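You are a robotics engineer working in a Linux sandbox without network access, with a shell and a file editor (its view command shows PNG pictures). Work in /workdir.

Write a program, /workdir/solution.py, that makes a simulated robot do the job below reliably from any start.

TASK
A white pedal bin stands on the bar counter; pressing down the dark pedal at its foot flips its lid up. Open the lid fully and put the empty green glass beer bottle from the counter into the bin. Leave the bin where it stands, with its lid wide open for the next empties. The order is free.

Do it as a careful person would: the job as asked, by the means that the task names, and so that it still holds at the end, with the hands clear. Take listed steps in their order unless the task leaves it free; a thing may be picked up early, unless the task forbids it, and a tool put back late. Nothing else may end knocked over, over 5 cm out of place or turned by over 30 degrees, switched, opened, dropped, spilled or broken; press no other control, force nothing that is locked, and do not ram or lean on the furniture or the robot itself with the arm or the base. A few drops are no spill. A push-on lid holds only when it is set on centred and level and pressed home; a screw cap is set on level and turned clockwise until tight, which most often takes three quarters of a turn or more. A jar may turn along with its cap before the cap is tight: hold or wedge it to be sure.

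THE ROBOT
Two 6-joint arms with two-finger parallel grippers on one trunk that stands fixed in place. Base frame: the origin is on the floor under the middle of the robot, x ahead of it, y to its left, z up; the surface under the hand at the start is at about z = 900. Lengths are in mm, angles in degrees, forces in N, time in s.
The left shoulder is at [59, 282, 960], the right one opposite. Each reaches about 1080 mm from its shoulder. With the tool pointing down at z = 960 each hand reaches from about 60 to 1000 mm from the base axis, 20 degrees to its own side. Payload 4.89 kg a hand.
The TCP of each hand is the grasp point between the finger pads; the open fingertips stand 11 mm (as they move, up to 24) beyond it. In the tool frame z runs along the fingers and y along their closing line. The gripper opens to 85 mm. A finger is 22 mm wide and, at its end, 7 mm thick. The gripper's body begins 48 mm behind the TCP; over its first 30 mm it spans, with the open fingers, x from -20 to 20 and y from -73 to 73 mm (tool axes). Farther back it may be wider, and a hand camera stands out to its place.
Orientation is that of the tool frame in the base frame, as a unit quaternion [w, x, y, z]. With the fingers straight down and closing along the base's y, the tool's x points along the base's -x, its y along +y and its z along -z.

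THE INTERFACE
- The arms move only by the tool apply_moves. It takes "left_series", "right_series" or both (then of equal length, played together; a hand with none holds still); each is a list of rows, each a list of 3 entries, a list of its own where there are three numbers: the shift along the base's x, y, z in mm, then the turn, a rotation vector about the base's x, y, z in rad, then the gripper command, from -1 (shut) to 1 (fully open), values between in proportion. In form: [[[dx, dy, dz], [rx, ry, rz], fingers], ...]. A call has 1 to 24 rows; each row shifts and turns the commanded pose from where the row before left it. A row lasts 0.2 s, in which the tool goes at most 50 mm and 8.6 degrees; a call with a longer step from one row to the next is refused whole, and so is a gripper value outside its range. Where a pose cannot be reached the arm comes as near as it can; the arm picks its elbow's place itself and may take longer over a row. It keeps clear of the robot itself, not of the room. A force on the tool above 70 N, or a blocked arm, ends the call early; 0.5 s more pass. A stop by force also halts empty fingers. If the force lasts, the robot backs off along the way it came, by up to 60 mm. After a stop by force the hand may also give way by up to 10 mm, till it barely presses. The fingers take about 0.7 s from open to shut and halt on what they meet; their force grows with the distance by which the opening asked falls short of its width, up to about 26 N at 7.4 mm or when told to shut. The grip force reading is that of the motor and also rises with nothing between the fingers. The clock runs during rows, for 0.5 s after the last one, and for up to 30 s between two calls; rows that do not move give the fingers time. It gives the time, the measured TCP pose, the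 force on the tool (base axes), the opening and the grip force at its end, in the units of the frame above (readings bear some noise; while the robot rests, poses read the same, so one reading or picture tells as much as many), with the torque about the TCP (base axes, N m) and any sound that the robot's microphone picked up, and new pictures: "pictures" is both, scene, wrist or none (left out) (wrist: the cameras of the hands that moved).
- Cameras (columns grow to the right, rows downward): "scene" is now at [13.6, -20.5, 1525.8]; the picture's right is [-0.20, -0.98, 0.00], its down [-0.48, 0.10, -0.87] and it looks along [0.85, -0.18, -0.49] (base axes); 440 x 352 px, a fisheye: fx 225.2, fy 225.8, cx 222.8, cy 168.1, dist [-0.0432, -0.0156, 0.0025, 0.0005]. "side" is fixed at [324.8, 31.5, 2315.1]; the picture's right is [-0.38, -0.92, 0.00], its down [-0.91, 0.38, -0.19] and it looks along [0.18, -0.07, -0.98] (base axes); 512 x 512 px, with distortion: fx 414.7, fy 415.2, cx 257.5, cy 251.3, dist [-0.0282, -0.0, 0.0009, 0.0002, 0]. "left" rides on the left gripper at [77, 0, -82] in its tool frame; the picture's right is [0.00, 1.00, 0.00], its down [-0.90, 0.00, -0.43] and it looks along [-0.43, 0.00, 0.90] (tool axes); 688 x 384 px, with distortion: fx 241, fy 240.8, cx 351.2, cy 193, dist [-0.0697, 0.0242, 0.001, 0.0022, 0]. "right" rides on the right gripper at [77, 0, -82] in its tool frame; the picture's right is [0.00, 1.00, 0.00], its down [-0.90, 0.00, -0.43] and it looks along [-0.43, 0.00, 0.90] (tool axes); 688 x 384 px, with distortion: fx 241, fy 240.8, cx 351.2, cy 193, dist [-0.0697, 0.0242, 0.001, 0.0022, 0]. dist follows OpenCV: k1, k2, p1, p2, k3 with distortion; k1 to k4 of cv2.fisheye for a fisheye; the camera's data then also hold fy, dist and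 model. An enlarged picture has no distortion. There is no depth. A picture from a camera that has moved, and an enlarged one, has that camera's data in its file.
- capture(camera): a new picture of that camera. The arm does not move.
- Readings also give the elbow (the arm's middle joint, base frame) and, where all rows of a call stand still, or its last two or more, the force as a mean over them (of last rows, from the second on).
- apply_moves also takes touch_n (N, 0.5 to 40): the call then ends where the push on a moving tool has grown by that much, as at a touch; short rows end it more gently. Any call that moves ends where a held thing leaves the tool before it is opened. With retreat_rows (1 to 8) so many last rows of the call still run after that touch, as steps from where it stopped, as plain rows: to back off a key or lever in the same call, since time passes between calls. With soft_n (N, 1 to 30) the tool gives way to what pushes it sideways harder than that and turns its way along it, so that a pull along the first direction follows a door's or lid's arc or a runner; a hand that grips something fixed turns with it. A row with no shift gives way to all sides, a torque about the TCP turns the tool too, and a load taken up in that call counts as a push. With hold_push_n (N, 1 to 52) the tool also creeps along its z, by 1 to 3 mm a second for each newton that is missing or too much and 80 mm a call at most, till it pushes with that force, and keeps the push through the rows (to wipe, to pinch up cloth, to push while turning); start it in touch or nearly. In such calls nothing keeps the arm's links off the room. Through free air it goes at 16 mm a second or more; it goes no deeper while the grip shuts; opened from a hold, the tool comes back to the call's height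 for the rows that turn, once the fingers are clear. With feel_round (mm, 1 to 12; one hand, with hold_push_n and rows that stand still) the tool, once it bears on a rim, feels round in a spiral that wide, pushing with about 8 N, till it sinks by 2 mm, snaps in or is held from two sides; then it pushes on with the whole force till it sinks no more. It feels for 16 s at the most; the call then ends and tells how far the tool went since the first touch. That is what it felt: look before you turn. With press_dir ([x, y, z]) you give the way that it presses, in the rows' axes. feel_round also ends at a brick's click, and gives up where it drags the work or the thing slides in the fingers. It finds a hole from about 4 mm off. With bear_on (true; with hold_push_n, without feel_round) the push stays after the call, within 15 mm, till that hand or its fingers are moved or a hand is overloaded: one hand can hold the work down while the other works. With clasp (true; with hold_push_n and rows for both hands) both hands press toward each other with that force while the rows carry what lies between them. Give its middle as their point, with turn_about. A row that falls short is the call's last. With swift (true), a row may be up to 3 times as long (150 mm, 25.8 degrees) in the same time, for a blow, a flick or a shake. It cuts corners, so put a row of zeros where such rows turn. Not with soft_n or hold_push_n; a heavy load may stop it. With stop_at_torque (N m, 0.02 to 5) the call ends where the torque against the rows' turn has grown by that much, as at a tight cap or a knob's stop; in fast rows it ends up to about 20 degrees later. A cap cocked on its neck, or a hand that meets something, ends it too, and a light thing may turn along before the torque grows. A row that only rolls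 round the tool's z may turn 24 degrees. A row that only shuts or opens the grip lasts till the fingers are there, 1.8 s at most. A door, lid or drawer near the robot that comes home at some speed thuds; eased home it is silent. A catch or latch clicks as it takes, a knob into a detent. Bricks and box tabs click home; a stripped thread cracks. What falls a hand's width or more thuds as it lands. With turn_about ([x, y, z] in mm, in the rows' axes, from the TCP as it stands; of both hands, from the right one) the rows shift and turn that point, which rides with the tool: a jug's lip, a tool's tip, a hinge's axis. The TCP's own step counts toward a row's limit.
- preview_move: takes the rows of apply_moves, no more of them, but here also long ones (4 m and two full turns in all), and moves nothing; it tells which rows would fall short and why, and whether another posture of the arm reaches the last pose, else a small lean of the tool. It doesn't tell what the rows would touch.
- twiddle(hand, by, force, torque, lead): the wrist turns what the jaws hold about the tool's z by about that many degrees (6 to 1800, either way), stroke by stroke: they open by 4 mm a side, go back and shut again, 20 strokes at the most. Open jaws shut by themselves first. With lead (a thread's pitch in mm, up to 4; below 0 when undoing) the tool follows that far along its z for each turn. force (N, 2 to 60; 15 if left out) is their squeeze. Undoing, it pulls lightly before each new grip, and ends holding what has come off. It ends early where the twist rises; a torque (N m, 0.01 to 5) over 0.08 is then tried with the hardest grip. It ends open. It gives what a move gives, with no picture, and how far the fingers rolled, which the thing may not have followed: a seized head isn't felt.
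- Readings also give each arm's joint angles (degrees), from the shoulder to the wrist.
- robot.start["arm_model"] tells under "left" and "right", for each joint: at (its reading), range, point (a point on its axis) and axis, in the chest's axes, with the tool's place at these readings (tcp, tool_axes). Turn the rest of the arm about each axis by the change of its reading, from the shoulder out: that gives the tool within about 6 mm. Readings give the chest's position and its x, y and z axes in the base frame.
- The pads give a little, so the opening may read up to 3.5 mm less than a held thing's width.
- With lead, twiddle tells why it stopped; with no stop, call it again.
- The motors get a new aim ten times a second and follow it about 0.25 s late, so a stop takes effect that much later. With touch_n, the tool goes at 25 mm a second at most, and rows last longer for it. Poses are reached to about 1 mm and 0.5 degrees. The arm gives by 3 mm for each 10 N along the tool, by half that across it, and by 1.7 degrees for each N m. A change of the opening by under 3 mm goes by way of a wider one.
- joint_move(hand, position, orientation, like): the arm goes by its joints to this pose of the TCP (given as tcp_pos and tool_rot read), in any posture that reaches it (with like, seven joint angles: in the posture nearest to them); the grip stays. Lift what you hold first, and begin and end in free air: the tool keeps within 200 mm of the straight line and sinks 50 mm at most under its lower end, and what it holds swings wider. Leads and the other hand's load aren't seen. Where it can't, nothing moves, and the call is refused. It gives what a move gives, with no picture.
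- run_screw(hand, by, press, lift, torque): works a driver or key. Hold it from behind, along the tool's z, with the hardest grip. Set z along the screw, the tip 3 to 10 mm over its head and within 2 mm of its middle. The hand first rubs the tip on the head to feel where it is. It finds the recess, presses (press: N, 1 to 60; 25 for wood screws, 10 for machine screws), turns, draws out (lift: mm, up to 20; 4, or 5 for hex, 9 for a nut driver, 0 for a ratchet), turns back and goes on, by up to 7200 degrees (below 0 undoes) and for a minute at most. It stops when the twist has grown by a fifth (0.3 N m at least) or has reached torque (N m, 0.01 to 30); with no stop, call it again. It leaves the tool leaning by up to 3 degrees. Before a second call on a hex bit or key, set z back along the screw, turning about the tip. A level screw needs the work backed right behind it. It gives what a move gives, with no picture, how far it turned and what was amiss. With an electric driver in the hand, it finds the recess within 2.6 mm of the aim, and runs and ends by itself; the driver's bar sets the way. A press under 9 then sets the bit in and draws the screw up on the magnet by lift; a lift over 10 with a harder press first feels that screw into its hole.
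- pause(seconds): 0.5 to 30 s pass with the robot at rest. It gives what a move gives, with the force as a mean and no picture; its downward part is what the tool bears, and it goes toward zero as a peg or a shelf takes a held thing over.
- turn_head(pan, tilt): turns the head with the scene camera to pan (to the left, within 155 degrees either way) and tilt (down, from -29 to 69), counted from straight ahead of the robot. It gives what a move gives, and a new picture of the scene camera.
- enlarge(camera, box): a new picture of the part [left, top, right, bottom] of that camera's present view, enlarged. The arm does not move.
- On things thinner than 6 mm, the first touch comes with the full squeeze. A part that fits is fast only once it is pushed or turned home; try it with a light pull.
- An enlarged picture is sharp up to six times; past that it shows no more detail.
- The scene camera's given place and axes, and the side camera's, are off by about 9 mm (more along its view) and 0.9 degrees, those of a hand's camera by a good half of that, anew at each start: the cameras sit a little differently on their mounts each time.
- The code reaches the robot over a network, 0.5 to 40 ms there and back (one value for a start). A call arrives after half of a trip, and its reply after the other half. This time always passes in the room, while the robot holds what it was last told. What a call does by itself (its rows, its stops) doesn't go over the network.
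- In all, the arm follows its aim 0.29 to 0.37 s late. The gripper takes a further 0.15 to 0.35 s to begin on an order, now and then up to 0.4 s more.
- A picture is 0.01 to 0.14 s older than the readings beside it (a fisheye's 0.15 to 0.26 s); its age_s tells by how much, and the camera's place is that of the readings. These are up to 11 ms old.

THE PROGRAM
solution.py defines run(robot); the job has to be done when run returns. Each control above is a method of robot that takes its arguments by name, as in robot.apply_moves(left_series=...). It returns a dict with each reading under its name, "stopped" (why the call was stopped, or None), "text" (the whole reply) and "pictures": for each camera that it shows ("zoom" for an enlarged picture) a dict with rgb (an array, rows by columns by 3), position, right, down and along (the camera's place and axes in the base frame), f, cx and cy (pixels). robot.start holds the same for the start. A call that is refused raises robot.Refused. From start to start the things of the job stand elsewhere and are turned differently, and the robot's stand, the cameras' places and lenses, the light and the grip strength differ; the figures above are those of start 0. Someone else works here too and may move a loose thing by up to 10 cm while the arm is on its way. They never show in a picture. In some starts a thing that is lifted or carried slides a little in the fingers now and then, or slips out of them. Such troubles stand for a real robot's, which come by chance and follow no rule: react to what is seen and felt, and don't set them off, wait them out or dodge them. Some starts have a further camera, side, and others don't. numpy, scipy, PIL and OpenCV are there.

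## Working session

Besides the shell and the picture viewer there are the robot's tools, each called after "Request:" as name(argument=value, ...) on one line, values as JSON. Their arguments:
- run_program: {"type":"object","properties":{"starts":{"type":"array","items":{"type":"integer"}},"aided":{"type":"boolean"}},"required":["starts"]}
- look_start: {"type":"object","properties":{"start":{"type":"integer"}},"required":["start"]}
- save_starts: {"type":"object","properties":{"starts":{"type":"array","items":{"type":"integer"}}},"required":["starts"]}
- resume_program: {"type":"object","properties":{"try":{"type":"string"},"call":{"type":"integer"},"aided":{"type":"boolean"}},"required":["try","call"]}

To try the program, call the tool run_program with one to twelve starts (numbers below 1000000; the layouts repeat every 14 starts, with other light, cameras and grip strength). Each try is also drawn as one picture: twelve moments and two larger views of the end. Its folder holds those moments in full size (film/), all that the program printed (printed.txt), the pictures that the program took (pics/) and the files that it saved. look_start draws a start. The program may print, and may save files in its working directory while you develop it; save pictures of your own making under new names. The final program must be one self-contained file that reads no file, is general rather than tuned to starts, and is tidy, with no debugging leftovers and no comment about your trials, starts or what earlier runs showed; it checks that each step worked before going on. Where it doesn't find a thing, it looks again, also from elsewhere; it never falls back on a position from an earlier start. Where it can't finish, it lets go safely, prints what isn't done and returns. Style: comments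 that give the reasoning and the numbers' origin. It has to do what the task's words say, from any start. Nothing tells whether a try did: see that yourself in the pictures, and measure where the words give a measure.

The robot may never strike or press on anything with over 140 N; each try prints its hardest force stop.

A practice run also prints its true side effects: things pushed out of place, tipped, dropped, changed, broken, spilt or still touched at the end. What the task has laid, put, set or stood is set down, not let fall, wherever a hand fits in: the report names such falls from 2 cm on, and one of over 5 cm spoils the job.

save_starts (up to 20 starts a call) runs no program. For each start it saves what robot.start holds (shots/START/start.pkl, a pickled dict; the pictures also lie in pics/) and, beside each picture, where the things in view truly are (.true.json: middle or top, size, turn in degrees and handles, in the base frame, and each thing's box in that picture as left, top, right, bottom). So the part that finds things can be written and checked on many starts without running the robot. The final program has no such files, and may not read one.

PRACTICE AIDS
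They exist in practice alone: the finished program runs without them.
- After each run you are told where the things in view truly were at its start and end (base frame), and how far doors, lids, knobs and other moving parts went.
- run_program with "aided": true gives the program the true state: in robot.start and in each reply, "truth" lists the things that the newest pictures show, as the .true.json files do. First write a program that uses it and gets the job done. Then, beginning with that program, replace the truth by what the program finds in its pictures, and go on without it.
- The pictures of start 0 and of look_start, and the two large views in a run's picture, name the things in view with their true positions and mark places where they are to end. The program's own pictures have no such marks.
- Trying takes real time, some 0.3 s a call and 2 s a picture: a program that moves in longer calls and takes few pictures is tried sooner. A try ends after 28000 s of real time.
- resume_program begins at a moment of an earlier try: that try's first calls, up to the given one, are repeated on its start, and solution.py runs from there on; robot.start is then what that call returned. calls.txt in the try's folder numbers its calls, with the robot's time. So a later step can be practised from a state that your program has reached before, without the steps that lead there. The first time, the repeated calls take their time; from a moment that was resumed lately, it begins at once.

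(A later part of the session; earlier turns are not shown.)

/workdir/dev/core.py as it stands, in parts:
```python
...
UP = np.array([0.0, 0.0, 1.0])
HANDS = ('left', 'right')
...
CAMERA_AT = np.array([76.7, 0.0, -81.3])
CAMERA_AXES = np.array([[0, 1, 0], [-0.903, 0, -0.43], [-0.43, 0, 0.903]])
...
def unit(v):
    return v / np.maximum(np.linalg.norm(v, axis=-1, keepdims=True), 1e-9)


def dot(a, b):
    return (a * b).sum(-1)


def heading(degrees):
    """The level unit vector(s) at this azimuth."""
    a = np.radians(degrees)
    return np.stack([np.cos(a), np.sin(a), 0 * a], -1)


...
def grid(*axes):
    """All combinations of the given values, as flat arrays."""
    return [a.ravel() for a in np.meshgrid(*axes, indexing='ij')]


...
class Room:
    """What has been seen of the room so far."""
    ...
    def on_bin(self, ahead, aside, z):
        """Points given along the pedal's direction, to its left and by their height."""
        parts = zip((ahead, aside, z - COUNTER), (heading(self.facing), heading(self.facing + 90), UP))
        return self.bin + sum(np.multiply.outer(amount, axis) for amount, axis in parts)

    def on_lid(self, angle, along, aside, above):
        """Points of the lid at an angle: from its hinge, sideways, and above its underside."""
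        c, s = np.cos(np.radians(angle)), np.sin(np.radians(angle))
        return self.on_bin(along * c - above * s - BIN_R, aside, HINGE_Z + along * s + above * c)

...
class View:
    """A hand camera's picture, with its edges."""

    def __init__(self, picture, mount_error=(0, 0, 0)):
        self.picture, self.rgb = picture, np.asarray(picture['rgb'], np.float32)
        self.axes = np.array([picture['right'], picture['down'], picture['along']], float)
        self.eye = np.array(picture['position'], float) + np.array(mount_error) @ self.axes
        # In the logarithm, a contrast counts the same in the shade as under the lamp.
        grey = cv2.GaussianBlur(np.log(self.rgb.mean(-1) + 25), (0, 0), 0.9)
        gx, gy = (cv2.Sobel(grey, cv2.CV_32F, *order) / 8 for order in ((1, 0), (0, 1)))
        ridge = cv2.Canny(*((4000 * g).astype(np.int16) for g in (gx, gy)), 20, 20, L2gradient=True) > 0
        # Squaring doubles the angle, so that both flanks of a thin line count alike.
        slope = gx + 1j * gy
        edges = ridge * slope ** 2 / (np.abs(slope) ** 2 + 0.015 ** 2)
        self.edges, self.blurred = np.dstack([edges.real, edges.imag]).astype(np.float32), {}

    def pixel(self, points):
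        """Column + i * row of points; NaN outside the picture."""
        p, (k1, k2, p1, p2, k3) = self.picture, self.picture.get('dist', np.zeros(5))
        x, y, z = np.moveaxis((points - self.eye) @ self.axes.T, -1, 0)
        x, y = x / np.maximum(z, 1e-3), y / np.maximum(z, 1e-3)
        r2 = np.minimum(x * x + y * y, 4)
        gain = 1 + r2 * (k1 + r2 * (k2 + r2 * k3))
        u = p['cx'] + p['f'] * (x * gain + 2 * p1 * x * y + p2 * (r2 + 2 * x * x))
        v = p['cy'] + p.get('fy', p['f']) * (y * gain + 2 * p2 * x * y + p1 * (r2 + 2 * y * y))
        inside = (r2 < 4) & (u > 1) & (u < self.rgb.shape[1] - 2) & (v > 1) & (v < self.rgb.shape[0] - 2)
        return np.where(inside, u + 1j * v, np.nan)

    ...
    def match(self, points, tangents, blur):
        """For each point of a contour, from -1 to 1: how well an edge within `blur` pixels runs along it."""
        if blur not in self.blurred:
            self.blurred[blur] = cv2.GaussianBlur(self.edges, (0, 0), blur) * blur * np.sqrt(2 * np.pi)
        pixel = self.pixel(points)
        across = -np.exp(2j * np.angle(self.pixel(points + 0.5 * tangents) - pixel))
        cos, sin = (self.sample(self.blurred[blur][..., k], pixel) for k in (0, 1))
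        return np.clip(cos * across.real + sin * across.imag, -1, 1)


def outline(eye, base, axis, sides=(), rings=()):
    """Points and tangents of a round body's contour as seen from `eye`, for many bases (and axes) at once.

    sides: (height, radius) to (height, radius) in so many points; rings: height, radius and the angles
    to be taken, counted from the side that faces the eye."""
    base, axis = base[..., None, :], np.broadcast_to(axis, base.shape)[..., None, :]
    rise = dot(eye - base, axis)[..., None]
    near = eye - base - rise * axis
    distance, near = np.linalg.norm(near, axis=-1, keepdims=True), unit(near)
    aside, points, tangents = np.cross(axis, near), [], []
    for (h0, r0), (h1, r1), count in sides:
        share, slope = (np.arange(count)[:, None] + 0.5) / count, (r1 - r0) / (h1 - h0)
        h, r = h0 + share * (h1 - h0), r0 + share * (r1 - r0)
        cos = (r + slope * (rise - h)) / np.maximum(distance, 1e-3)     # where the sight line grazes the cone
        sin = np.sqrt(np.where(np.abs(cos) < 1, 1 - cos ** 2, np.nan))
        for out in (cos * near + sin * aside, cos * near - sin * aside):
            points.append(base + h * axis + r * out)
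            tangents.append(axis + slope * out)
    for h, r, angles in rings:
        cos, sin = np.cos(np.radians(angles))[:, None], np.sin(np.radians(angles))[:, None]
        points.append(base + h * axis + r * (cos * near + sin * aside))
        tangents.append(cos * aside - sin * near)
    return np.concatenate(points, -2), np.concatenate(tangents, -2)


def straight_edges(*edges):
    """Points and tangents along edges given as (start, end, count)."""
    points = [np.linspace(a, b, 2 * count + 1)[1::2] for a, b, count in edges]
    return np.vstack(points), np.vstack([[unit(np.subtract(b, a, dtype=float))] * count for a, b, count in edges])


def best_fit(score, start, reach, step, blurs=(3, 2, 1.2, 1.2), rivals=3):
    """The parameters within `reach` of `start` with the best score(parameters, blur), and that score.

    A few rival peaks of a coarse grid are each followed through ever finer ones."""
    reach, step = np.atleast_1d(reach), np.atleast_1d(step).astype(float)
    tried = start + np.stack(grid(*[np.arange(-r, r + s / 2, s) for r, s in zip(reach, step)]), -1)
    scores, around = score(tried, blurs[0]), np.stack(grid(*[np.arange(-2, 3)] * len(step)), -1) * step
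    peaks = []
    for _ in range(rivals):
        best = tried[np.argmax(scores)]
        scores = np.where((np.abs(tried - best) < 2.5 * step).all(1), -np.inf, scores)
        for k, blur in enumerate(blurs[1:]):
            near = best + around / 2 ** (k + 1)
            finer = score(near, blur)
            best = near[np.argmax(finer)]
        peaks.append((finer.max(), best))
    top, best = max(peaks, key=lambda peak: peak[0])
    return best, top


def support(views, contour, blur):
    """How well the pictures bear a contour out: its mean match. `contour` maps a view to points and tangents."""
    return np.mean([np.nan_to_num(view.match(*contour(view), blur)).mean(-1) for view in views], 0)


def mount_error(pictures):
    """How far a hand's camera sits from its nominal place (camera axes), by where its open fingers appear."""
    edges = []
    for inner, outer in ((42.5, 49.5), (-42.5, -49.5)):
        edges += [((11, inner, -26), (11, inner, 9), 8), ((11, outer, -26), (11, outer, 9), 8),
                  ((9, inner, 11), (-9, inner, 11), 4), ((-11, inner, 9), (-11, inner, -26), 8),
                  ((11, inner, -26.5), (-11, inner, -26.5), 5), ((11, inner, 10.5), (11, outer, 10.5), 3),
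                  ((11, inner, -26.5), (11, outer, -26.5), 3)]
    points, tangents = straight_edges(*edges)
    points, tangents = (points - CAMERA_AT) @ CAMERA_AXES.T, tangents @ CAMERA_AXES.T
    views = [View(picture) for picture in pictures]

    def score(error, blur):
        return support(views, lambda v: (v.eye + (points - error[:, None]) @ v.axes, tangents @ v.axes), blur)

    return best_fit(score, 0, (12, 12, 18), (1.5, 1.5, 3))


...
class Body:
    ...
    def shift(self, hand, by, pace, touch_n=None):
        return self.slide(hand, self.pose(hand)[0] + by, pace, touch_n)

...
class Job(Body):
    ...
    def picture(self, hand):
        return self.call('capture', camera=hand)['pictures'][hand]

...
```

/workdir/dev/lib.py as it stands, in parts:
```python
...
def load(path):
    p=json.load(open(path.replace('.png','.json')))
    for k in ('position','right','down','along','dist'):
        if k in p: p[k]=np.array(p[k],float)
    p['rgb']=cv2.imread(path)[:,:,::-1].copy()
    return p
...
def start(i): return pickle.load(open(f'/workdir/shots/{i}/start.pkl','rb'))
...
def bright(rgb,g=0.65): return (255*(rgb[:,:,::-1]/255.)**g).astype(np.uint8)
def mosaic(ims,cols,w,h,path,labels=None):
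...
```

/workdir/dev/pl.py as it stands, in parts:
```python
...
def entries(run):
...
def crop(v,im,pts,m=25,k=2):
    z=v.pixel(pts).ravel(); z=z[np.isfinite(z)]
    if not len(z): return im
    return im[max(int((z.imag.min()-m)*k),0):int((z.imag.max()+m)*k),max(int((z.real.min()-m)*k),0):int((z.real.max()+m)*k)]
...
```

```bash
cd /workdir/dev; cat > parts/50_view.py <<'E'


# ---------------------------------------------------------------- seeing

class View:
    """A hand camera's picture, with its edges."""

    def __init__(self, picture, hand):
        self.picture, self.hand, self.rgb = picture, hand, np.asarray(picture['rgb'], np.float32)
        self.aim(np.zeros(3), np.zeros(3))
        # In the logarithm, a contrast counts the same in the shade as under the lamp.
        grey = cv2.GaussianBlur(np.log(self.rgb.mean(-1) + 25), (0, 0), 0.9)
        gx, gy = (cv2.Sobel(grey, cv2.CV_32F, *order) / 8 for order in ((1, 0), (0, 1)))
        ridge = cv2.Canny(*((4000 * g).astype(np.int16) for g in (gx, gy)), 20, 20, L2gradient=True) > 0
        # Squaring doubles the angle, so that both flanks of a thin line count alike.
        slope = gx + 1j * gy
        edges = ridge * slope ** 2 / (np.abs(slope) ** 2 + 0.015 ** 2)
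        self.edges, self.blurred = np.dstack([edges.real, edges.imag]).astype(np.float32), {}

    def aim(self, shift, turn):
        """Allow for how the camera sits on its mount: shifted, and turned (degrees) about the TCP; camera axes."""
        axes = np.array([self.picture[name] for name in ('right', 'down', 'along')], float)
        self.tcp = self.picture['position'] - CAMERA_AXES @ CAMERA_AT @ axes
        self.axes = Rotation.from_rotvec(turn @ axes, degrees=True).apply(axes)
        self.eye = self.tcp + (CAMERA_AXES @ CAMERA_AT + shift) @ self.axes
        return self

    def pixel(self, points):
        """Column + i * row of points; NaN outside the picture."""
        p, (k1, k2, p1, p2, k3) = self.picture, np.float32(self.picture['dist'])
        x, y, z = np.tensordot(self.axes, points - self.eye, (1, -1)).astype(np.float32)
        x, y = x / np.maximum(z, 1e-3), y / np.maximum(z, 1e-3)
        r2 = np.minimum(x * x + y * y, 4)
        gain = 1 + r2 * (k1 + r2 * (k2 + r2 * k3))
        u = p['cx'] + p['f'] * (x * gain + 2 * p1 * x * y + p2 * (r2 + 2 * x * x))
        v = p['cy'] + p['fy'] * (y * gain + 2 * p2 * x * y + p1 * (r2 + 2 * y * y))
        inside = (r2 < 4) & (u > 1) & (u < self.rgb.shape[1] - 2) & (v > 1) & (v < self.rgb.shape[0] - 2)
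        return np.where(inside, u + 1j * v, np.nan)

    @staticmethod
    def sample(image, pixel):
        """An image's values at pixels, with the channels first; NaN outside it."""
        flat = np.nan_to_num(np.atleast_2d(pixel), nan=-9).reshape(-1, pixel.shape[-1])
        values = cv2.remap(image, np.float32(flat.real), np.float32(flat.imag), cv2.INTER_LINEAR, borderValue=[np.nan] * 4)
        return np.moveaxis(values.reshape(*pixel.shape, -1), -1, 0)

    def match(self, points, tangents, blur):
        """For each point of a contour, from -1 to 1: how well an edge within `blur` pixels runs along it."""
        if blur not in self.blurred:
            self.blurred[blur] = cv2.GaussianBlur(self.edges, (0, 0), blur) * np.float32(blur * np.sqrt(2 * np.pi))
        pixel = self.pixel(points)
        along = (self.pixel(points + 0.5 * tangents) - pixel) ** 2
        cos, sin = self.sample(self.blurred[blur], pixel)
        return np.clip(-(cos * along.real + sin * along.imag) / (np.abs(along) + 1e-9), -1, 1)


def outline(eye, base, axis, sides=(), rings=()):
    """Points and tangents of a round body's contour as seen from `eye`, for many bases (and axes) at once.

    sides: (height, radius) to (height, radius) in so many points; rings: height, radius and the angles
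    to be taken, counted from the side that faces the eye."""
    base, axis = (v[..., None, :] for v in np.broadcast_arrays(base, axis))
    rise = dot(eye - base, axis)[..., None]
    near = eye - base - rise * axis
    distance, near = np.linalg.norm(near, axis=-1, keepdims=True), unit(near)
    aside, points, tangents = np.cross(axis, near), [], []
    for (h0, r0), (h1, r1), count in sides:
        share, slope = (np.arange(count)[:, None] + 0.5) / count, (r1 - r0) / (h1 - h0)
        h, r = h0 + share * (h1 - h0), r0 + share * (r1 - r0)
        cos = (r + slope * (rise - h)) / np.maximum(distance, 1e-3)     # where the sight line grazes the cone
        sin = np.sqrt(np.where(np.abs(cos) < 1, 1 - cos ** 2, np.nan))
        for out in (cos * near + sin * aside, cos * near - sin * aside):
            points.append(base + h * axis + r * out)
            tangents.append(axis + slope * out)
    for h, r, angles in rings:
        cos, sin = np.cos(np.radians(angles))[:, None], np.sin(np.radians(angles))[:, None]
        points.append(base + h * axis + r * (cos * near + sin * aside))
        tangents.append(cos * aside - sin * near)
    return np.concatenate(points, -2), np.concatenate(tangents, -2)


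def straight_edges(*edges):
    """Points and tangents along edges given as (start, end, count)."""
    points = [np.linspace(a, b, 2 * count + 1)[1::2] for a, b, count in edges]
    return np.vstack(points), np.vstack([[unit(np.subtract(b, a, dtype=float))] * count for a, b, count in edges])


def polish(score, start, spread, blurs=(3, 2, 1.2), count=60, rounds=3):
    """The parameters near `start` with the best score(parameters, blur), and that score.

    A random cloud is drawn ever closer round its best members, while the edges are made sharper."""
    rng, mean, cover = np.random.default_rng(0), np.array(start, float), np.diag(np.square(spread, dtype=float))
    for blur in np.repeat(blurs, rounds):
        cloud = rng.multivariate_normal(mean, cover, count)
        best = cloud[np.argsort(-score(cloud, blur))[:count // 6]] - mean
        mean, cover = mean + best.mean(0), 0.2 * cover + 0.8 * best.T @ best / len(best)
    return mean, score(mean[None], blurs[-1])[0]


def best_fit(score, start, reach, step, blurs=(3, 2, 1.2), rivals=3):
    """The parameters within `reach` of `start` with the best score(parameters, blur), and that score.

    A few rival peaks of a coarse grid are each polished."""
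    reach, step = np.atleast_1d(reach), np.atleast_1d(step)
    tried = start + np.stack(grid(*[np.arange(-r, r + s / 2, s) for r, s in zip(reach, step)]), -1)
    scores = np.concatenate([score(part, blurs[0]) for part in np.array_split(tried, len(tried) // 500 + 1)])
    peaks = []
    for _ in range(rivals):
        best = tried[np.argmax(scores)]
        scores = np.where((np.abs(tried - best) < 2.5 * step).all(1), -np.inf, scores)
        peaks.append(polish(score, best, 0.6 * step, blurs, 24 * len(step), 2))
    return max(peaks, key=lambda peak: peak[1])


def support(views, contour, blur):
    """How well the pictures bear a contour out: its mean match. `contour` maps a view to points and tangents."""
    return np.mean([np.nan_to_num(view.match(*contour(view), blur)).mean(-1) for view in views], 0)


def find_mount(views):
    """How far a hand's camera sits from its nominal place (camera axes), by where its open fingers appear."""
    edges = []
    for inner, outer in ((42.5, 49.5), (-42.5, -49.5)):
        edges += [((11, inner, -26), (11, inner, 9), 8), ((11, outer, -26), (11, outer, 9), 8),
                  ((9, inner, 11), (-9, inner, 11), 4), ((-11, inner, 9), (-11, inner, -26), 8),
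                  ((11, inner, -26.5), (-11, inner, -26.5), 5), ((11, inner, 10.5), (11, outer, 10.5), 3),
                  ((11, inner, -26.5), (11, outer, -26.5), 3)]
    points, tangents = (part @ CAMERA_AXES.T for part in straight_edges(*edges))

    def score(shift, blur):
        return support(views, lambda view: (view.tcp + (points - shift[:, None]) @ view.axes, tangents @ view.axes), blur)

    return best_fit(score, 0, (15, 15, 24), (1.5, 1.5, 3))[0]
E
cat parts/[1-7]*.py > core.py
cat > pd.py <<'E'
from core import *
import json, glob, pickle, os, time
from lib import load, bright, mosaic
from pl import entries, draw, crop
np.set_printoptions(suppress=True, linewidth=160, precision=1)
def data(): return pickle.load(open('/workdir/dev/data.pkl','rb'))
def vw(d,k,cal='turn'):
    e=d['es'][k]; v=View(load(e['file']),e['hand']); v.e=e
    return v.aim(d['err'][e['hand']],d.get(cal,{}).get(e['hand'],np.zeros(3)))
def surveys(d):
    es=d['es']; return [list(range(k,k+6)) for k in range(len(es)-5) if all(e['why']=='look_from/survey' for e in es[k:k+6]) and es[k]['hand']=='left' and es[k+2]['hand']=='left'and es[k+3]['hand']=='right']
def troom(e):
    th=e['truth']; room=Room(); b=th['pedal bin']; room.bin=np.r_[b['centre'][:2],900.]; room.facing=b['yaw']-90.
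    room.lid=(th['pedal bin lid']['now'],)
    if 'bar lamp switch' in th: room.shade=np.r_[th['bar lamp switch']['centre'][:2],900.]+[-2,147,0]; room.lamp_facing=103.
    room.bottle=(np.array(th['empty beer bottle']['centre'])-114*UP,UP)
    return room
E
cat > mkdata.py <<'E'
from pd import *
path='data.pkl'
D=pickle.load(open(path,'rb')) if os.path.exists(path) else {}
for run in sorted(glob.glob('/workdir/runs/0*')):
    name=os.path.basename(run)
    if name in D or name<'018' or name[:3] in('020','021','022') or not os.path.exists(run+'/log.pkl'): continue
    es=entries(run)
    err={h:find_mount([View(load(e['file']),h) for e in es[:6] if e['hand']==h]) for h in HANDS}
    D[name]=dict(es=es,err=err); print(name,len(es),err)
pickle.dump(D,open(path,'wb'))
E
sed -i 's/^def views(run.*/def _views(run):/' pl.py; rm data.pkl; time python3 mkdata.py; python3 -c "
import json;print(json.load(open('/workdir/runs/023_start23/pics/006_left.json')))
import pickle;s=pickle.load(open('/workdir/shots/0/start.pkl','rb'));print({k:type(v) for k,v in s['pictures']['left'].items()})"
```

```text
018_start0 38 {'left': array([ 4.2, -5.9, -4.3]), 'right': array([-3.1, -1.4, -4.4])}
018_start3 54 {'left': array([-0.2,  1.6,  2.5]), 'right': array([ 8.4, -0.3,  9.6])}
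018_start5 54 {'left': array([ 0.5,  0.8, -2.7]), 'right': array([-0.2, -2.1,  9.7])}
019_start0 33 {'left': array([ 4.2, -5.9, -4.3]), 'right': array([-3.1, -1.5, -4.3])}
019_start1 29 {'left': array([  1.9,  -0.4, -11.7]), 'right': array([ 2.3,  1.3, 13.2])}
019_start11 18 {'left': array([-9.6,  1.9, -0.9]), 'right': array([0.1, 1.2, 0.1])}
019_start8 54 {'left': array([-1.4, -1.5,  1.3]), 'right': array([ 7. ,  1.2, -7.4])}
023_start15 61 {'left': array([ 2. , -0.7, 15.9]), 'right': array([ 0.9, -2.7, -1. ])}
023_start18 30 {'left': array([ 5.4,  3.9, -1.3]), 'right': array([ 1.6,  3.1, -4.9])}
023_start20 48 {'left': array([ 0.4, -2.4,  0.8]), 'right': array([-4.9,  1.5,  7. ])}
023_start21 30 {'left': array([ 2.1, -3.1, -9.7]), 'right': array([-2. ,  0.7, -4.7])}
023_start23 40 {'left': array([-2.1, -8.1, -2.5]), 'right': array([-2.6,  1.1,  8.6])}
023_start24 40 {'left': array([-1.2, -0.1, -9.1]), 'right': array([ 2.7, -2.2,  4.3])}
023_start25 47 {'left': array([-1.1, -5.1, -0.5]), 'right': array([ 2.4,  4. , -7.2])}
023_start26 30 {'left': array([-1.5, -3.1,  4.5]), 'right': array([1.5, 0.4, 8.5])}
{'position': [722.2, 284.1, 1447.3], 'right': [0.4614, -0.6253, 0.6293], 'down': [-0.8441, -0.0911, 0.5284], 'along': [-0.273, -0.7751, -0.5699], 'f': 241.0, 'cx': 351.2, 'cy': 193.0, 'fy': 240.8, 'dist': [-0.0697, 0.0242, 0.001, 0.0022, 0], 'model': 'radial', 'age_s': 0.04}
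{'position': <class 'numpy.ndarray'>, 'right': <class 'numpy.ndarray'>, 'down': <class 'numpy.ndarray'>, 'along': <class 'numpy.ndarray'>, 'f': <class 'float'>, 'cx': <class 'float'>, 'cy': <class 'float'>, 'fy': <class 'float'>, 'dist': <class 'numpy.ndarray'>, 'model': <class 'str'>, 'age_s': <class 'float'>, 'rgb': <class 'numpy.ndarray'>}
real	0m6.367s
user	0m6.375s
sys	0m0.325s
```

```bash
cd /workdir/dev; cat > p1.py <<'E'
from pd import *
D=data()
NEAR=np.arange(-70,71,7.); FAR=np.arange(110,251,7.)
def model(v,base,lid):
    rings=[(337,124,NEAR),(345,124,NEAR),(14,123,NEAR[::2])]+([(360,123,FAR)] if lid<5 else [(345,125,FAR),(337,117,FAR)])
    return outline(v.eye,base,UP,[((20,123),(330,123),20)],rings)
H=np.arange(-10,400,2.); R=np.arange(100,135,1.)
acc={k:[] for k in ('side','near','far','nearo','faro')}
for name,d in D.items():
    S=surveys(d); vs=[vw(d,k,None) for s in S for k in s]
    d['turn']={}
    for hand in HANDS:
        hv=[v for v in vs if v.hand==hand]
        def score(x,blur):
            def c(v):
                r=troom(v.e); p,t=model(v,r.bin,r.lid[0])
                p=p-np.cross((np.radians(x)@v.axes)[:,None],p-v.tcp)
                return p,t
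            return support(hv,c,blur)
        x,s=best_fit(score,0,(2,2,2),(.4,.4,.5))
        d['turn'][hand]=x; print(name,hand,x,round(s,2),round(score(np.zeros((1,3)),1.2)[0],2),end=' | ')
    print()
    for v in vs:
        v.aim(d['err'][v.hand],d['turn'][v.hand]); r=troom(v.e); o='' if r.lid[0]<5 else 'o'
        h,rr=grid(H,R); near=unit((v.eye-r.bin)*[1,1,0]); dist=np.linalg.norm((v.eye-r.bin)[:2]); aside=np.cross(UP,near)
        cos=(rr/dist)[:,None]; sin=np.sqrt(1-cos**2)
        p=np.stack([r.bin+h[:,None]*UP+rr[:,None]*(cos*near+s*sin*aside) for s in(1,-1)],1)
        if not o: acc['side'].append(np.nan_to_num(v.match(p,UP,0.6)).mean(-1))
        for key,ang in(('near',NEAR[::2]),('far',FAR[::2])):
            c,s=np.cos(np.radians(ang))[:,None],np.sin(np.radians(ang))[:,None]
            p=r.bin+h[:,None,None]*UP+rr[:,None,None]*(c*near+s*aside)
            acc[key+o].append(np.nan_to_num(v.match(p,c*aside-s*near,0.6)).mean(-1))
pickle.dump(D,open('data.pkl','wb'))
ims=[]
for k,a in acc.items():
    m=np.mean(a,0).reshape(len(H),len(R))
    im=cv2.applyColorMap(np.clip(m[::-1]/0.6*255,0,255).astype(np.uint8),cv2.COLORMAP_INFERNO); im=cv2.resize(im,None,fx=5,fy=4,interpolation=cv2.INTER_NEAREST)
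    cv2.putText(im,k,(3,400),0,.6,(255,255,255)); ims.append(im)
    from scipy.ndimage import maximum_filter
    pk=np.argwhere((m==maximum_filter(m,5))&(m>0.15))
    print(k,[(H[i],R[j],round(m[i,j],2)) for i,j in pk].__repr__().replace('np.float64','').replace('np.float32',''))
cv2.imwrite('m.png',np.hstack(ims))
E
time python3 p1.py
```

```text
018_start0 left [-0.2 -0.3  0.4] 0.66 0.57 | 018_start0 right [-0.  -0.6  0.3] 0.52 0.32 | 
018_start3 left [-0.2 -0.7 -0. ] 0.63 0.45 | 018_start3 right [ 0.1  0.9 -0.6] 0.53 0.28 | 
018_start5 left [-0.1 -0.  -0.2] 0.66 0.64 | 018_start5 right [0.5 0.2 0.5] 0.48 0.34 | 
019_start0 left [-0.2 -0.3  0.4] 0.66 0.58 | 019_start0 right [-0.1 -0.6  0.4] 0.51 0.3 | 
019_start1 left [ 0.1  0.1 -0.6] 0.68 0.53 | 019_start1 right [ 0.2 -0.2  0. ] 0.49 0.43 | 
019_start11 left [-0.4 -0.4  0.1] 0.65 0.51 | 019_start11 right [-0.5  0.2  0.5] 0.65 0.49 | 
019_start8 left [ 0.1 -0.1 -0.3] 0.69 0.63 | 019_start8 right [-0.2  0.5  0.3] 0.5 0.37 | 
023_start15 left [ 0.2  0.1 -0.4] 0.66 0.54 | 023_start15 right [-0.1 -0.1 -0.2] 0.5 0.47 | 
023_start18 left [ 0.6  0.2 -0. ] 0.67 0.52 | 023_start18 right [-0.3 -0.4 -0.5] 0.53 0.4 | 
023_start20 left [-0.  -0.2 -0.5] 0.67 0.56 | 023_start20 right [ 0.  -0.5 -0.6] 0.59 0.48 | 
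023_start21 left [-0.4  0.4 -0.9] 0.69 0.57 | 023_start21 right [0.3 0.3 0.3] 0.62 0.53 | 
023_start23 left [ 0.2 -0.2 -0.7] 0.67 0.54 | 023_start23 right [-0.2  0.5 -0.1] 0.55 0.39 | 
023_start24 left [ 0.1  0.7 -0.2] 0.69 0.49 | 023_start24 right [ 0.4  0.3 -0. ] 0.54 0.41 | 
023_start25 left [-0.2 -0.  -0.1] 0.65 0.62 | 023_start25 right [-0.3 -0.3 -0.5] 0.58 0.44 | 
023_start26 left [ 0.5  0.  -0.6] 0.68 0.5 | 023_start26 right [ 0.4  0.3 -0.1] 0.55 0.39 | 
side [((24.0), (123.0), (0.68)), ((38.0), (123.0), (0.69)), ((54.0), (123.0), (0.67)), ((66.0), (123.0), (0.69)), ((80.0), (123.0), (0.69)), ((88.0), (123.0), (0.71)), ((112.0), (123.0), (0.7)), ((128.0), (123.0), (0.71)), ((146.0), (123.0), (0.69)), ((172.0), (123.0), (0.72)), ((202.0), (123.0), (0.68)), ((214.0), (123.0), (0.68)), ((232.0), (123.0), (0.66)), ((242.0), (123.0), (0.65)), ((256.0), (123.0), (0.63)), ((264.0), (123.0), (0.62)), ((272.0), (123.0), (0.62)), ((282.0), (123.0), (0.61)), ((354.0), (126.0), (0.52)), ((360.0), (125.0), (0.5))]
near [((-10.0), (120.0), (0.28)), ((22.0), (122.0), (0.58)), ((336.0), (123.0), (0.41)), ((348.0), (126.0), (0.42)), ((356.0), (126.0), (0.3))]
far [((360.0), (134.0), (0.26)), ((362.0), (129.0), (0.29)), ((370.0), (110.0), (0.54)), ((372.0), (106.0), (0.53)), ((374.0), (102.0), (0.48))]
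nearo [((-10.0), (120.0), (0.28)), ((22.0), (122.0), (0.56)), ((52.0), (124.0), (0.19)), ((336.0), (123.0), (0.45)), ((344.0), (115.0), (0.44)), ((344.0), (122.0), (0.47))]
faro [((344.0), (124.0), (0.34)), ((348.0), (116.0), (0.31)), ((350.0), (112.0), (0.3))]
real	0m16.473s
user	0m16.305s
sys	0m0.752s
```

View /workdir/dev/m.png

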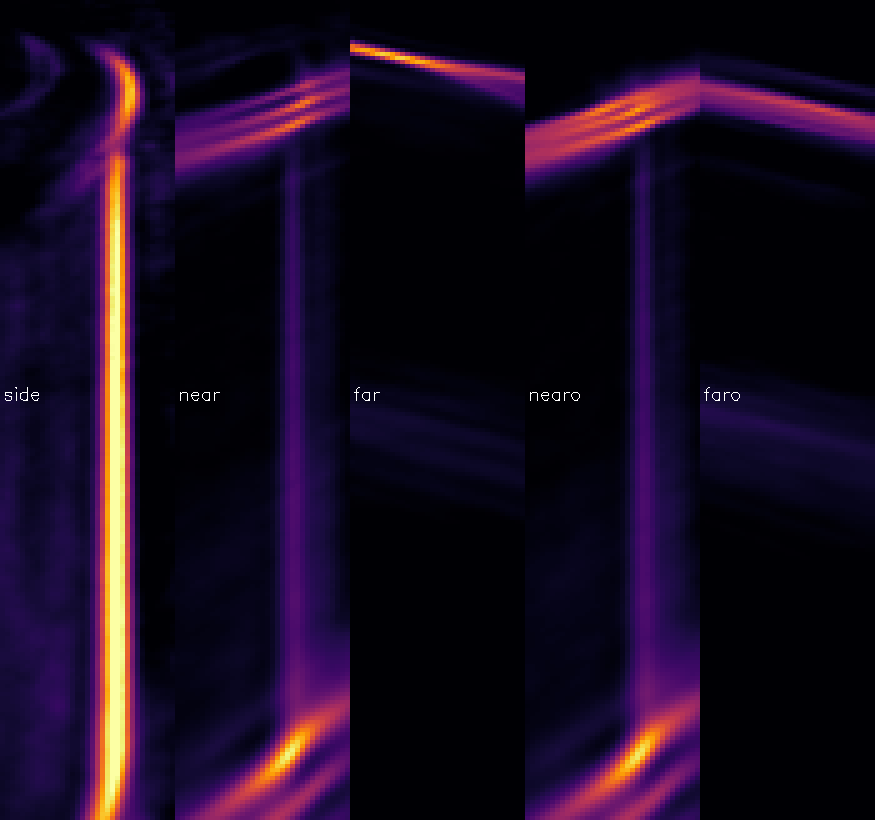

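```bash
cd /workdir/dev; cat > p2.py <<'E'
from pd import *
D=data()
NEAR=np.arange(-70,71,7.); FAR=np.arange(110,251,7.)
def model(v,base,lid):
    rings=[(336,123,NEAR),(22,122.5,NEAR)]+([(348,126,NEAR),(370,109,FAR)] if lid<5 else [(344,122,NEAR),(344,124,FAR)])
    return outline(v.eye,base,UP,[((25,122.5),(330,122.5),20)],rings)
VS=[]
for name,d in D.items():
    S=surveys(d); vs=[vw(d,k,None) for s in S for k in s]
    for hand in HANDS:
        hv=[v for v in vs if v.hand==hand]
        def score(x,blur):
            def c(v):
                r=troom(v.e); p,t=model(v,r.bin,r.lid[0])
                return p-np.cross((np.radians(x)@v.axes)[:,None],p-v.tcp),t
            return support(hv,c,blur)
        d['turn'][hand],s=best_fit(score,0,(2,2,2),(.4,.4,.5))
    VS+=[v.aim(d['err'][v.hand],d['turn'][v.hand]) for v in vs]
pickle.dump(D,open('data.pkl','wb'))
def ortho(fn,sel,k=3):
    acc=[];ed=[]
    for v in VS:
        r=troom(v.e)
        if not sel(v,r): continue
        p=fn(r,v); px=v.pixel(p)
        im=np.moveaxis(v.sample(v.rgb,px),0,-1)
        if np.isnan(im).any(): continue
        acc.append(im); e=v.sample(v.edges,px); ed.append(np.hypot(*e))
    im=bright(np.median(acc,0),0.7); e=cv2.cvtColor(np.clip(np.mean(ed,0)*500,0,255).astype(np.uint8),cv2.COLOR_GRAY2BGR)
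    print(len(acc)); return cv2.resize(np.vstack([im,e]),None,fx=k,fy=k,interpolation=cv2.INTER_NEAREST)
def side(v,r): return unit((v.eye-r.bin)*[1,1,0])@heading(r.facing)
A,B=np.meshgrid(np.arange(100,200.),np.arange(-65,65.),indexing='ij')
ims=[ortho(lambda r,v:r.on_bin(A,B,944+0*A),lambda v,r:side(v,r)>0.2),
 ortho(lambda r,v:r.on_bin(A-20,B,1253+0*A),lambda v,r:side(v,r)>0.2 and r.lid[0]<5),
 ortho(lambda r,v:r.on_bin(-136+0*A,B,1390-A),lambda v,r:side(v,r)<-0.4 and r.lid[0]<5),
 ortho(lambda r,v:r.on_bin(20-A,B,1254+0*A),lambda v,r:side(v,r)<-0.2 and r.lid[0]<5)]
cv2.imwrite('m.png',np.hstack(ims))
E
time python3 p2.py
```

```text
155
70
30
40
real	0m30.023s
user	0m16.745s
sys	0m5.370s
```

View /workdir/dev/m.png

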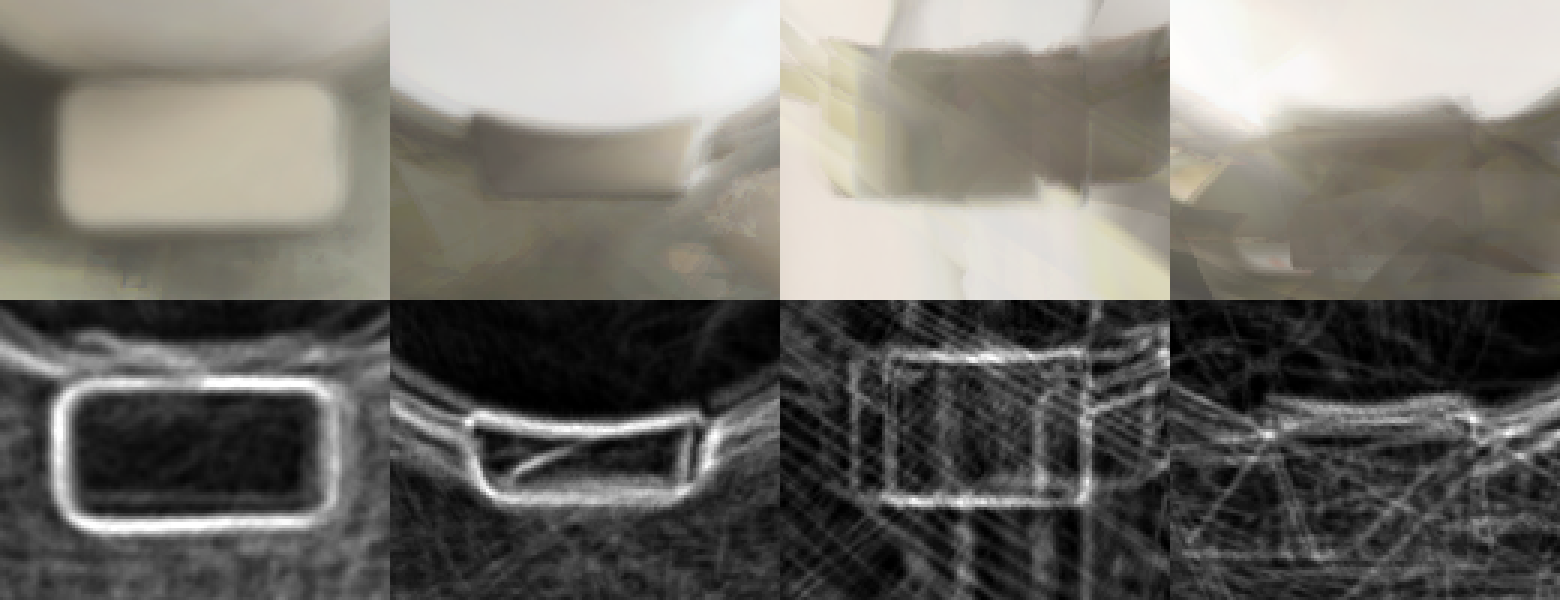

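```bash
cd /workdir/dev; cat > p3.py <<'E'
from pd import *
D=data()
VS=[vw(d,k) for d in D.values() for s in surveys(d)[:2] for k in s]
def side(v,r): return unit((v.eye-r.bin)*[1,1,0])@heading(r.facing)
def fitp(vs,contour,x0,sp,name):
    def score(X,blur): return np.array([support(vs,lambda v:contour(v,troom(v.e),x),blur) for x in X])
    x,s=polish(score,x0,sp,(2.5,1.5,1.0),40,3); print(name,len(vs),x,round(s,2)); return x
def hinge(v,r,x):
    a,w,z0,z1=x
    p,t=straight_edges(((a,-w,z0),(a,w,z0),8),((a,-w,z1),(a,w,z1),8),((a,w,z0),(a,w,z1),5),((a,-w,z0),(a,-w,z1),5))
    return r.on_bin(*p.T), r.on_bin(*t.T)-r.on_bin(0,0,0)
fitp([v for v in VS if side(v,troom(v.e))<-0.5],hinge,(-134,32,1216,1255),(5,4,6,6),'hinge')
def shade(v,r,x):
    dx,dy,h0,r0,h1,r1=x
    return outline(v.eye,r.shade+[dx,dy,0],UP,[((h0,r0),(h1,r1),6)],[(h0,r0,np.arange(-80,81,16.)),(h1,r1,np.arange(0,360,30.))])
near=[v for v in VS if v.hand=='right'and 'bar lamp switch' in v.e['truth']][::2]
x=fitp(near,shade,(0,0,370,42,422,18),(3,3,4,2,4,2),'shade')
def pole(v,r,y):
    foot=r.shade+[x[0],x[1],0]-y[0]*heading(y[1]); bend=foot+y[2]*UP; top=r.shade+[x[0],x[1],y[3]]
    a=outline(v.eye,foot,UP,[((40,y[4]),(280,y[4]),10)]); b=outline(v.eye,bend,unit(top-bend),[((15,y[5]),(140,y[5]),10)])
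    return np.vstack([a[0],b[0]]),np.vstack([a[1],b[1]])
fitp(near,pole,(150,103,295,405,6,6),(5,2,8,8,2,2),'pole')
def nap(v,r,y):
    n=v.e['truth']['paper napkins']; c=np.r_[n['centre'][:2],900]; M=np.array([heading(n['yaw']),heading(n['yaw']+90),UP]); l,w,h=y
    p,t=straight_edges(*[((-l,s*w,h),(l,s*w,h),10) for s in(1,-1)],*[((s*l,-w,h),(s*l,w,h),3) for s in(1,-1)],*[((s*l,u*w,20),(s*l,u*w,h),4) for s in(1,-1) for u in(1,-1)])
    return c+p@M,t@M
fitp([v for v in VS if v.hand=='left'][::2],nap,(73,18,128),(3,3,3),'napkins')
def lid(v,r,y):
    a=np.radians(np.arange(0,360,8.)); rad,cen,above,dang=y
    f=lambda a:r.on_lid(r.lid[0]+dang,cen+rad*np.cos(a),rad*np.sin(a),above+0*a)
    return f(a),unit(f(a+.01)-f(a))
fitp([v for v in VS if troom(v.e).lid[0]>90][::2],lid,(125,125,0,0),(3,3,3,1),'lid')
E
time python3 p3.py
```

```text
hinge 30 [-123.9   32.7 1210.9 1261.6] 0.6
shade 45 [ -2.4  -6.  373.   38.5 423.7  14.4] 0.47
pole 45 [144.6 104.8 286.1 414.4   5.8   0.4] 0.4
napkins 45 [ 73.3  18.4 127.4] 0.6
lid 18 [125.8 124.4   0.3   0.2] 0.34
real	0m28.282s
user	0m25.556s
sys	0m1.792s
```

```bash
cd /workdir/dev; cat > p4.py <<'E'
from pd import *
D=data()
ims=[];lab=[]
for name,d in list(D.items())[1::2]:
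    for k in surveys(d)[0]+[k for k,e in enumerate(d['es']) if e['why']=='look_at/run'][1:2]:
        v=vw(d,k); r=troom(v.e); p,t=outline(v.eye,r.bottle[0],UP,[((0,30),(228,30),10)])
        im=cv2.resize(bright(v.rgb,0.75),None,fx=2,fy=2,interpolation=cv2.INTER_CUBIC)
        c=crop(v,im,p,12); ims.append(c if c.size else im); lab.append(name[9:])
    while len(ims)%7: ims.append(np.zeros((9,9,3),np.uint8)); lab.append('')
mosaic(ims,7,200,200,'m.png',lab)
E
python3 p4.py
```

```text
(no output)
```

View /workdir/dev/m.png

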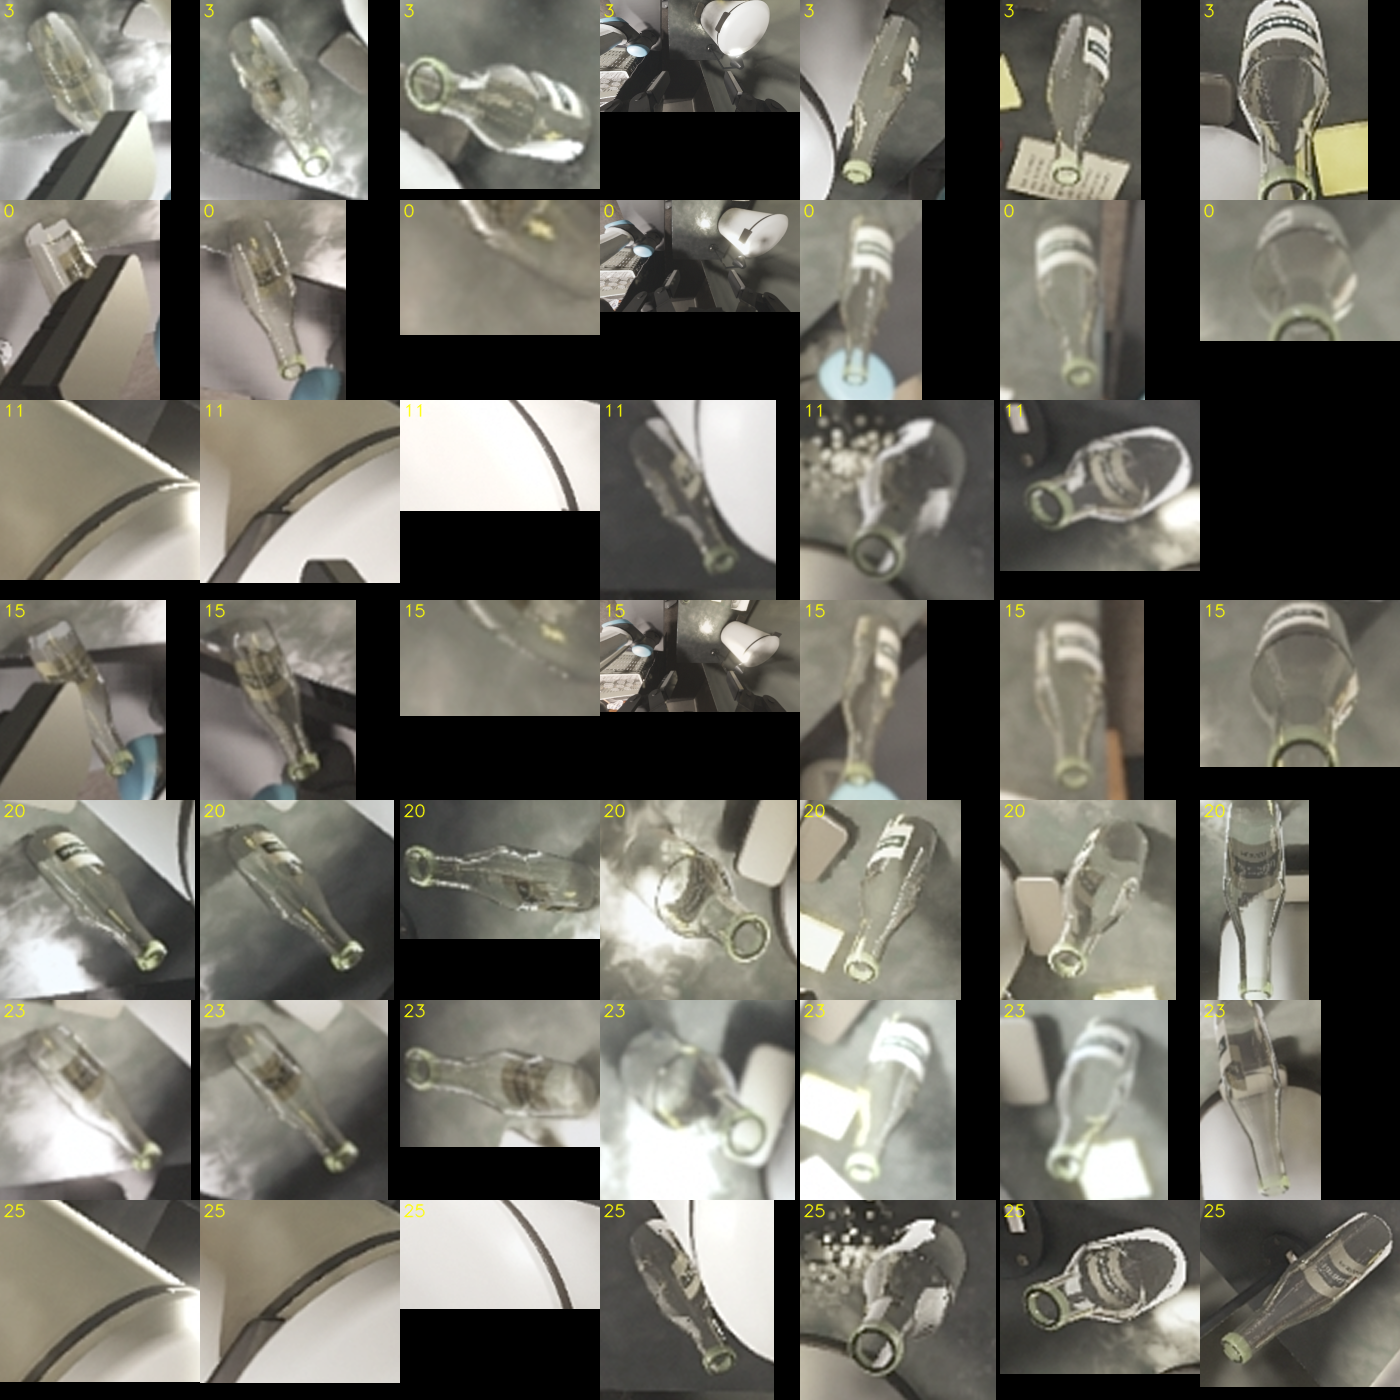

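```bash
cd /workdir/dev; cat > p5.py <<'E'
from pd import *
from scipy.ndimage import maximum_filter
D=data()
H=np.arange(-10,240,1.); R=np.arange(4,40,.5); h,rr=grid(H,R)
acc={k:[] for k in ('near','far','flank')}; side=[]
for name,d in D.items():
    ks=surveys(d)[0]+[k for k,e in enumerate(d['es']) if e['why'] in('look_at/run','pick/run') and e['held'] is None and e['width']>80 and abs(e['truth']['empty beer bottle']['centre'][2]-1014)<2]
    for k in ks:
        v=vw(d,k); r=troom(v.e); b=r.bottle[0]
        if not np.isfinite(v.pixel(b+np.outer([0,228],UP))).all(): continue
        near=unit((v.eye-b)*[1,1,0]); dist=np.linalg.norm((v.eye-b)[:2]); aside=np.cross(UP,near)
        if dist>150:
            cos=(rr/dist)[:,None]; sin=np.sqrt(1-cos**2)
            p=np.stack([b+h[:,None]*UP+rr[:,None]*(cos*near+s*sin*aside) for s in(1,-1)],1)
            side.append(np.nan_to_num(v.match(p,UP,0.6)).mean(-1))
        for key,ang in(('near',np.arange(-60,61,20.)),('far',np.arange(120,241,20.)),('flank',np.arange(0,360,30.))):
            c,s=np.cos(np.radians(ang))[:,None],np.sin(np.radians(ang))[:,None]
            p=b+h[:,None,None]*UP+rr[:,None,None]*(c*near+s*aside)
            acc[key].append(np.nan_to_num(v.match(p,c*aside-s*near,0.6)).mean(-1))
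acc['side']=side
ims=[]
for k,a in acc.items():
    m=np.mean(a,0).reshape(len(H),len(R))
    im=cv2.applyColorMap(np.clip(m[::-1]/0.45*255,0,255).astype(np.uint8),cv2.COLORMAP_INFERNO); im=cv2.resize(im,None,fx=3,fy=3,interpolation=cv2.INTER_NEAREST)
    cv2.putText(im,k,(3,400),0,.6,(255,255,255)); ims.append(im)
    pk=np.argwhere((m==maximum_filter(m,7))&(m>0.17))
    print(k,len(a),[(float(H[i]),float(R[j]),round(float(m[i,j]),2)) for i,j in pk])
print([(int(H[i]),float(R[m[i].argmax()])) for i in range(10,240,8)])
cv2.imwrite('m.png',np.hstack(ims))
E
python3 p5.py
```

```text
near 156 [(-10.0, 20.0, 0.17), (6.0, 30.5, 0.29), (31.0, 32.0, 0.21), (48.0, 28.0, 0.18), (53.0, 31.0, 0.18), (78.0, 32.0, 0.19), (227.0, 12.0, 0.3)]
far 156 [(228.0, 11.5, 0.34)]
flank 156 [(227.0, 12.0, 0.3)]
side 120 [(7.0, 30.0, 0.35), (33.0, 25.0, 0.23), (38.0, 31.0, 0.4), (44.0, 25.0, 0.23), (47.0, 31.0, 0.39), (56.0, 30.5, 0.39), (69.0, 23.0, 0.2), (71.0, 30.5, 0.41), (83.0, 23.0, 0.23), (94.0, 30.5, 0.3), (95.0, 24.0, 0.24), (103.0, 24.0, 0.25), (111.0, 30.0, 0.27), (112.0, 24.5, 0.24), (118.0, 30.0, 0.27), (126.0, 29.0, 0.25), (136.0, 26.5, 0.23), (144.0, 24.5, 0.23), (149.0, 18.0, 0.23), (166.0, 16.5, 0.22), (176.0, 4.0, 0.21), (176.0, 10.0, 0.35), (184.0, 14.0, 0.35), (191.0, 9.5, 0.3), (194.0, 14.0, 0.37), (201.0, 13.5, 0.39), (220.0, 14.5, 0.39), (227.0, 8.5, 0.2)]
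[(0, 29.0), (8, 30.0), (16, 30.5), (24, 31.0), (32, 31.0), (40, 31.0), (48, 31.0), (56, 30.5), (64, 30.5), (72, 31.0), (80, 31.0), (88, 31.0), (96, 30.5), (104, 30.0), (112, 30.0), (120, 29.5), (128, 29.0), (136, 26.5), (144, 24.5), (152, 17.0), (160, 15.0), (168, 10.0), (176, 10.0), (184, 14.0), (192, 13.5), (200, 14.0), (208, 13.5), (216, 14.0), (224, 15.0)]
```

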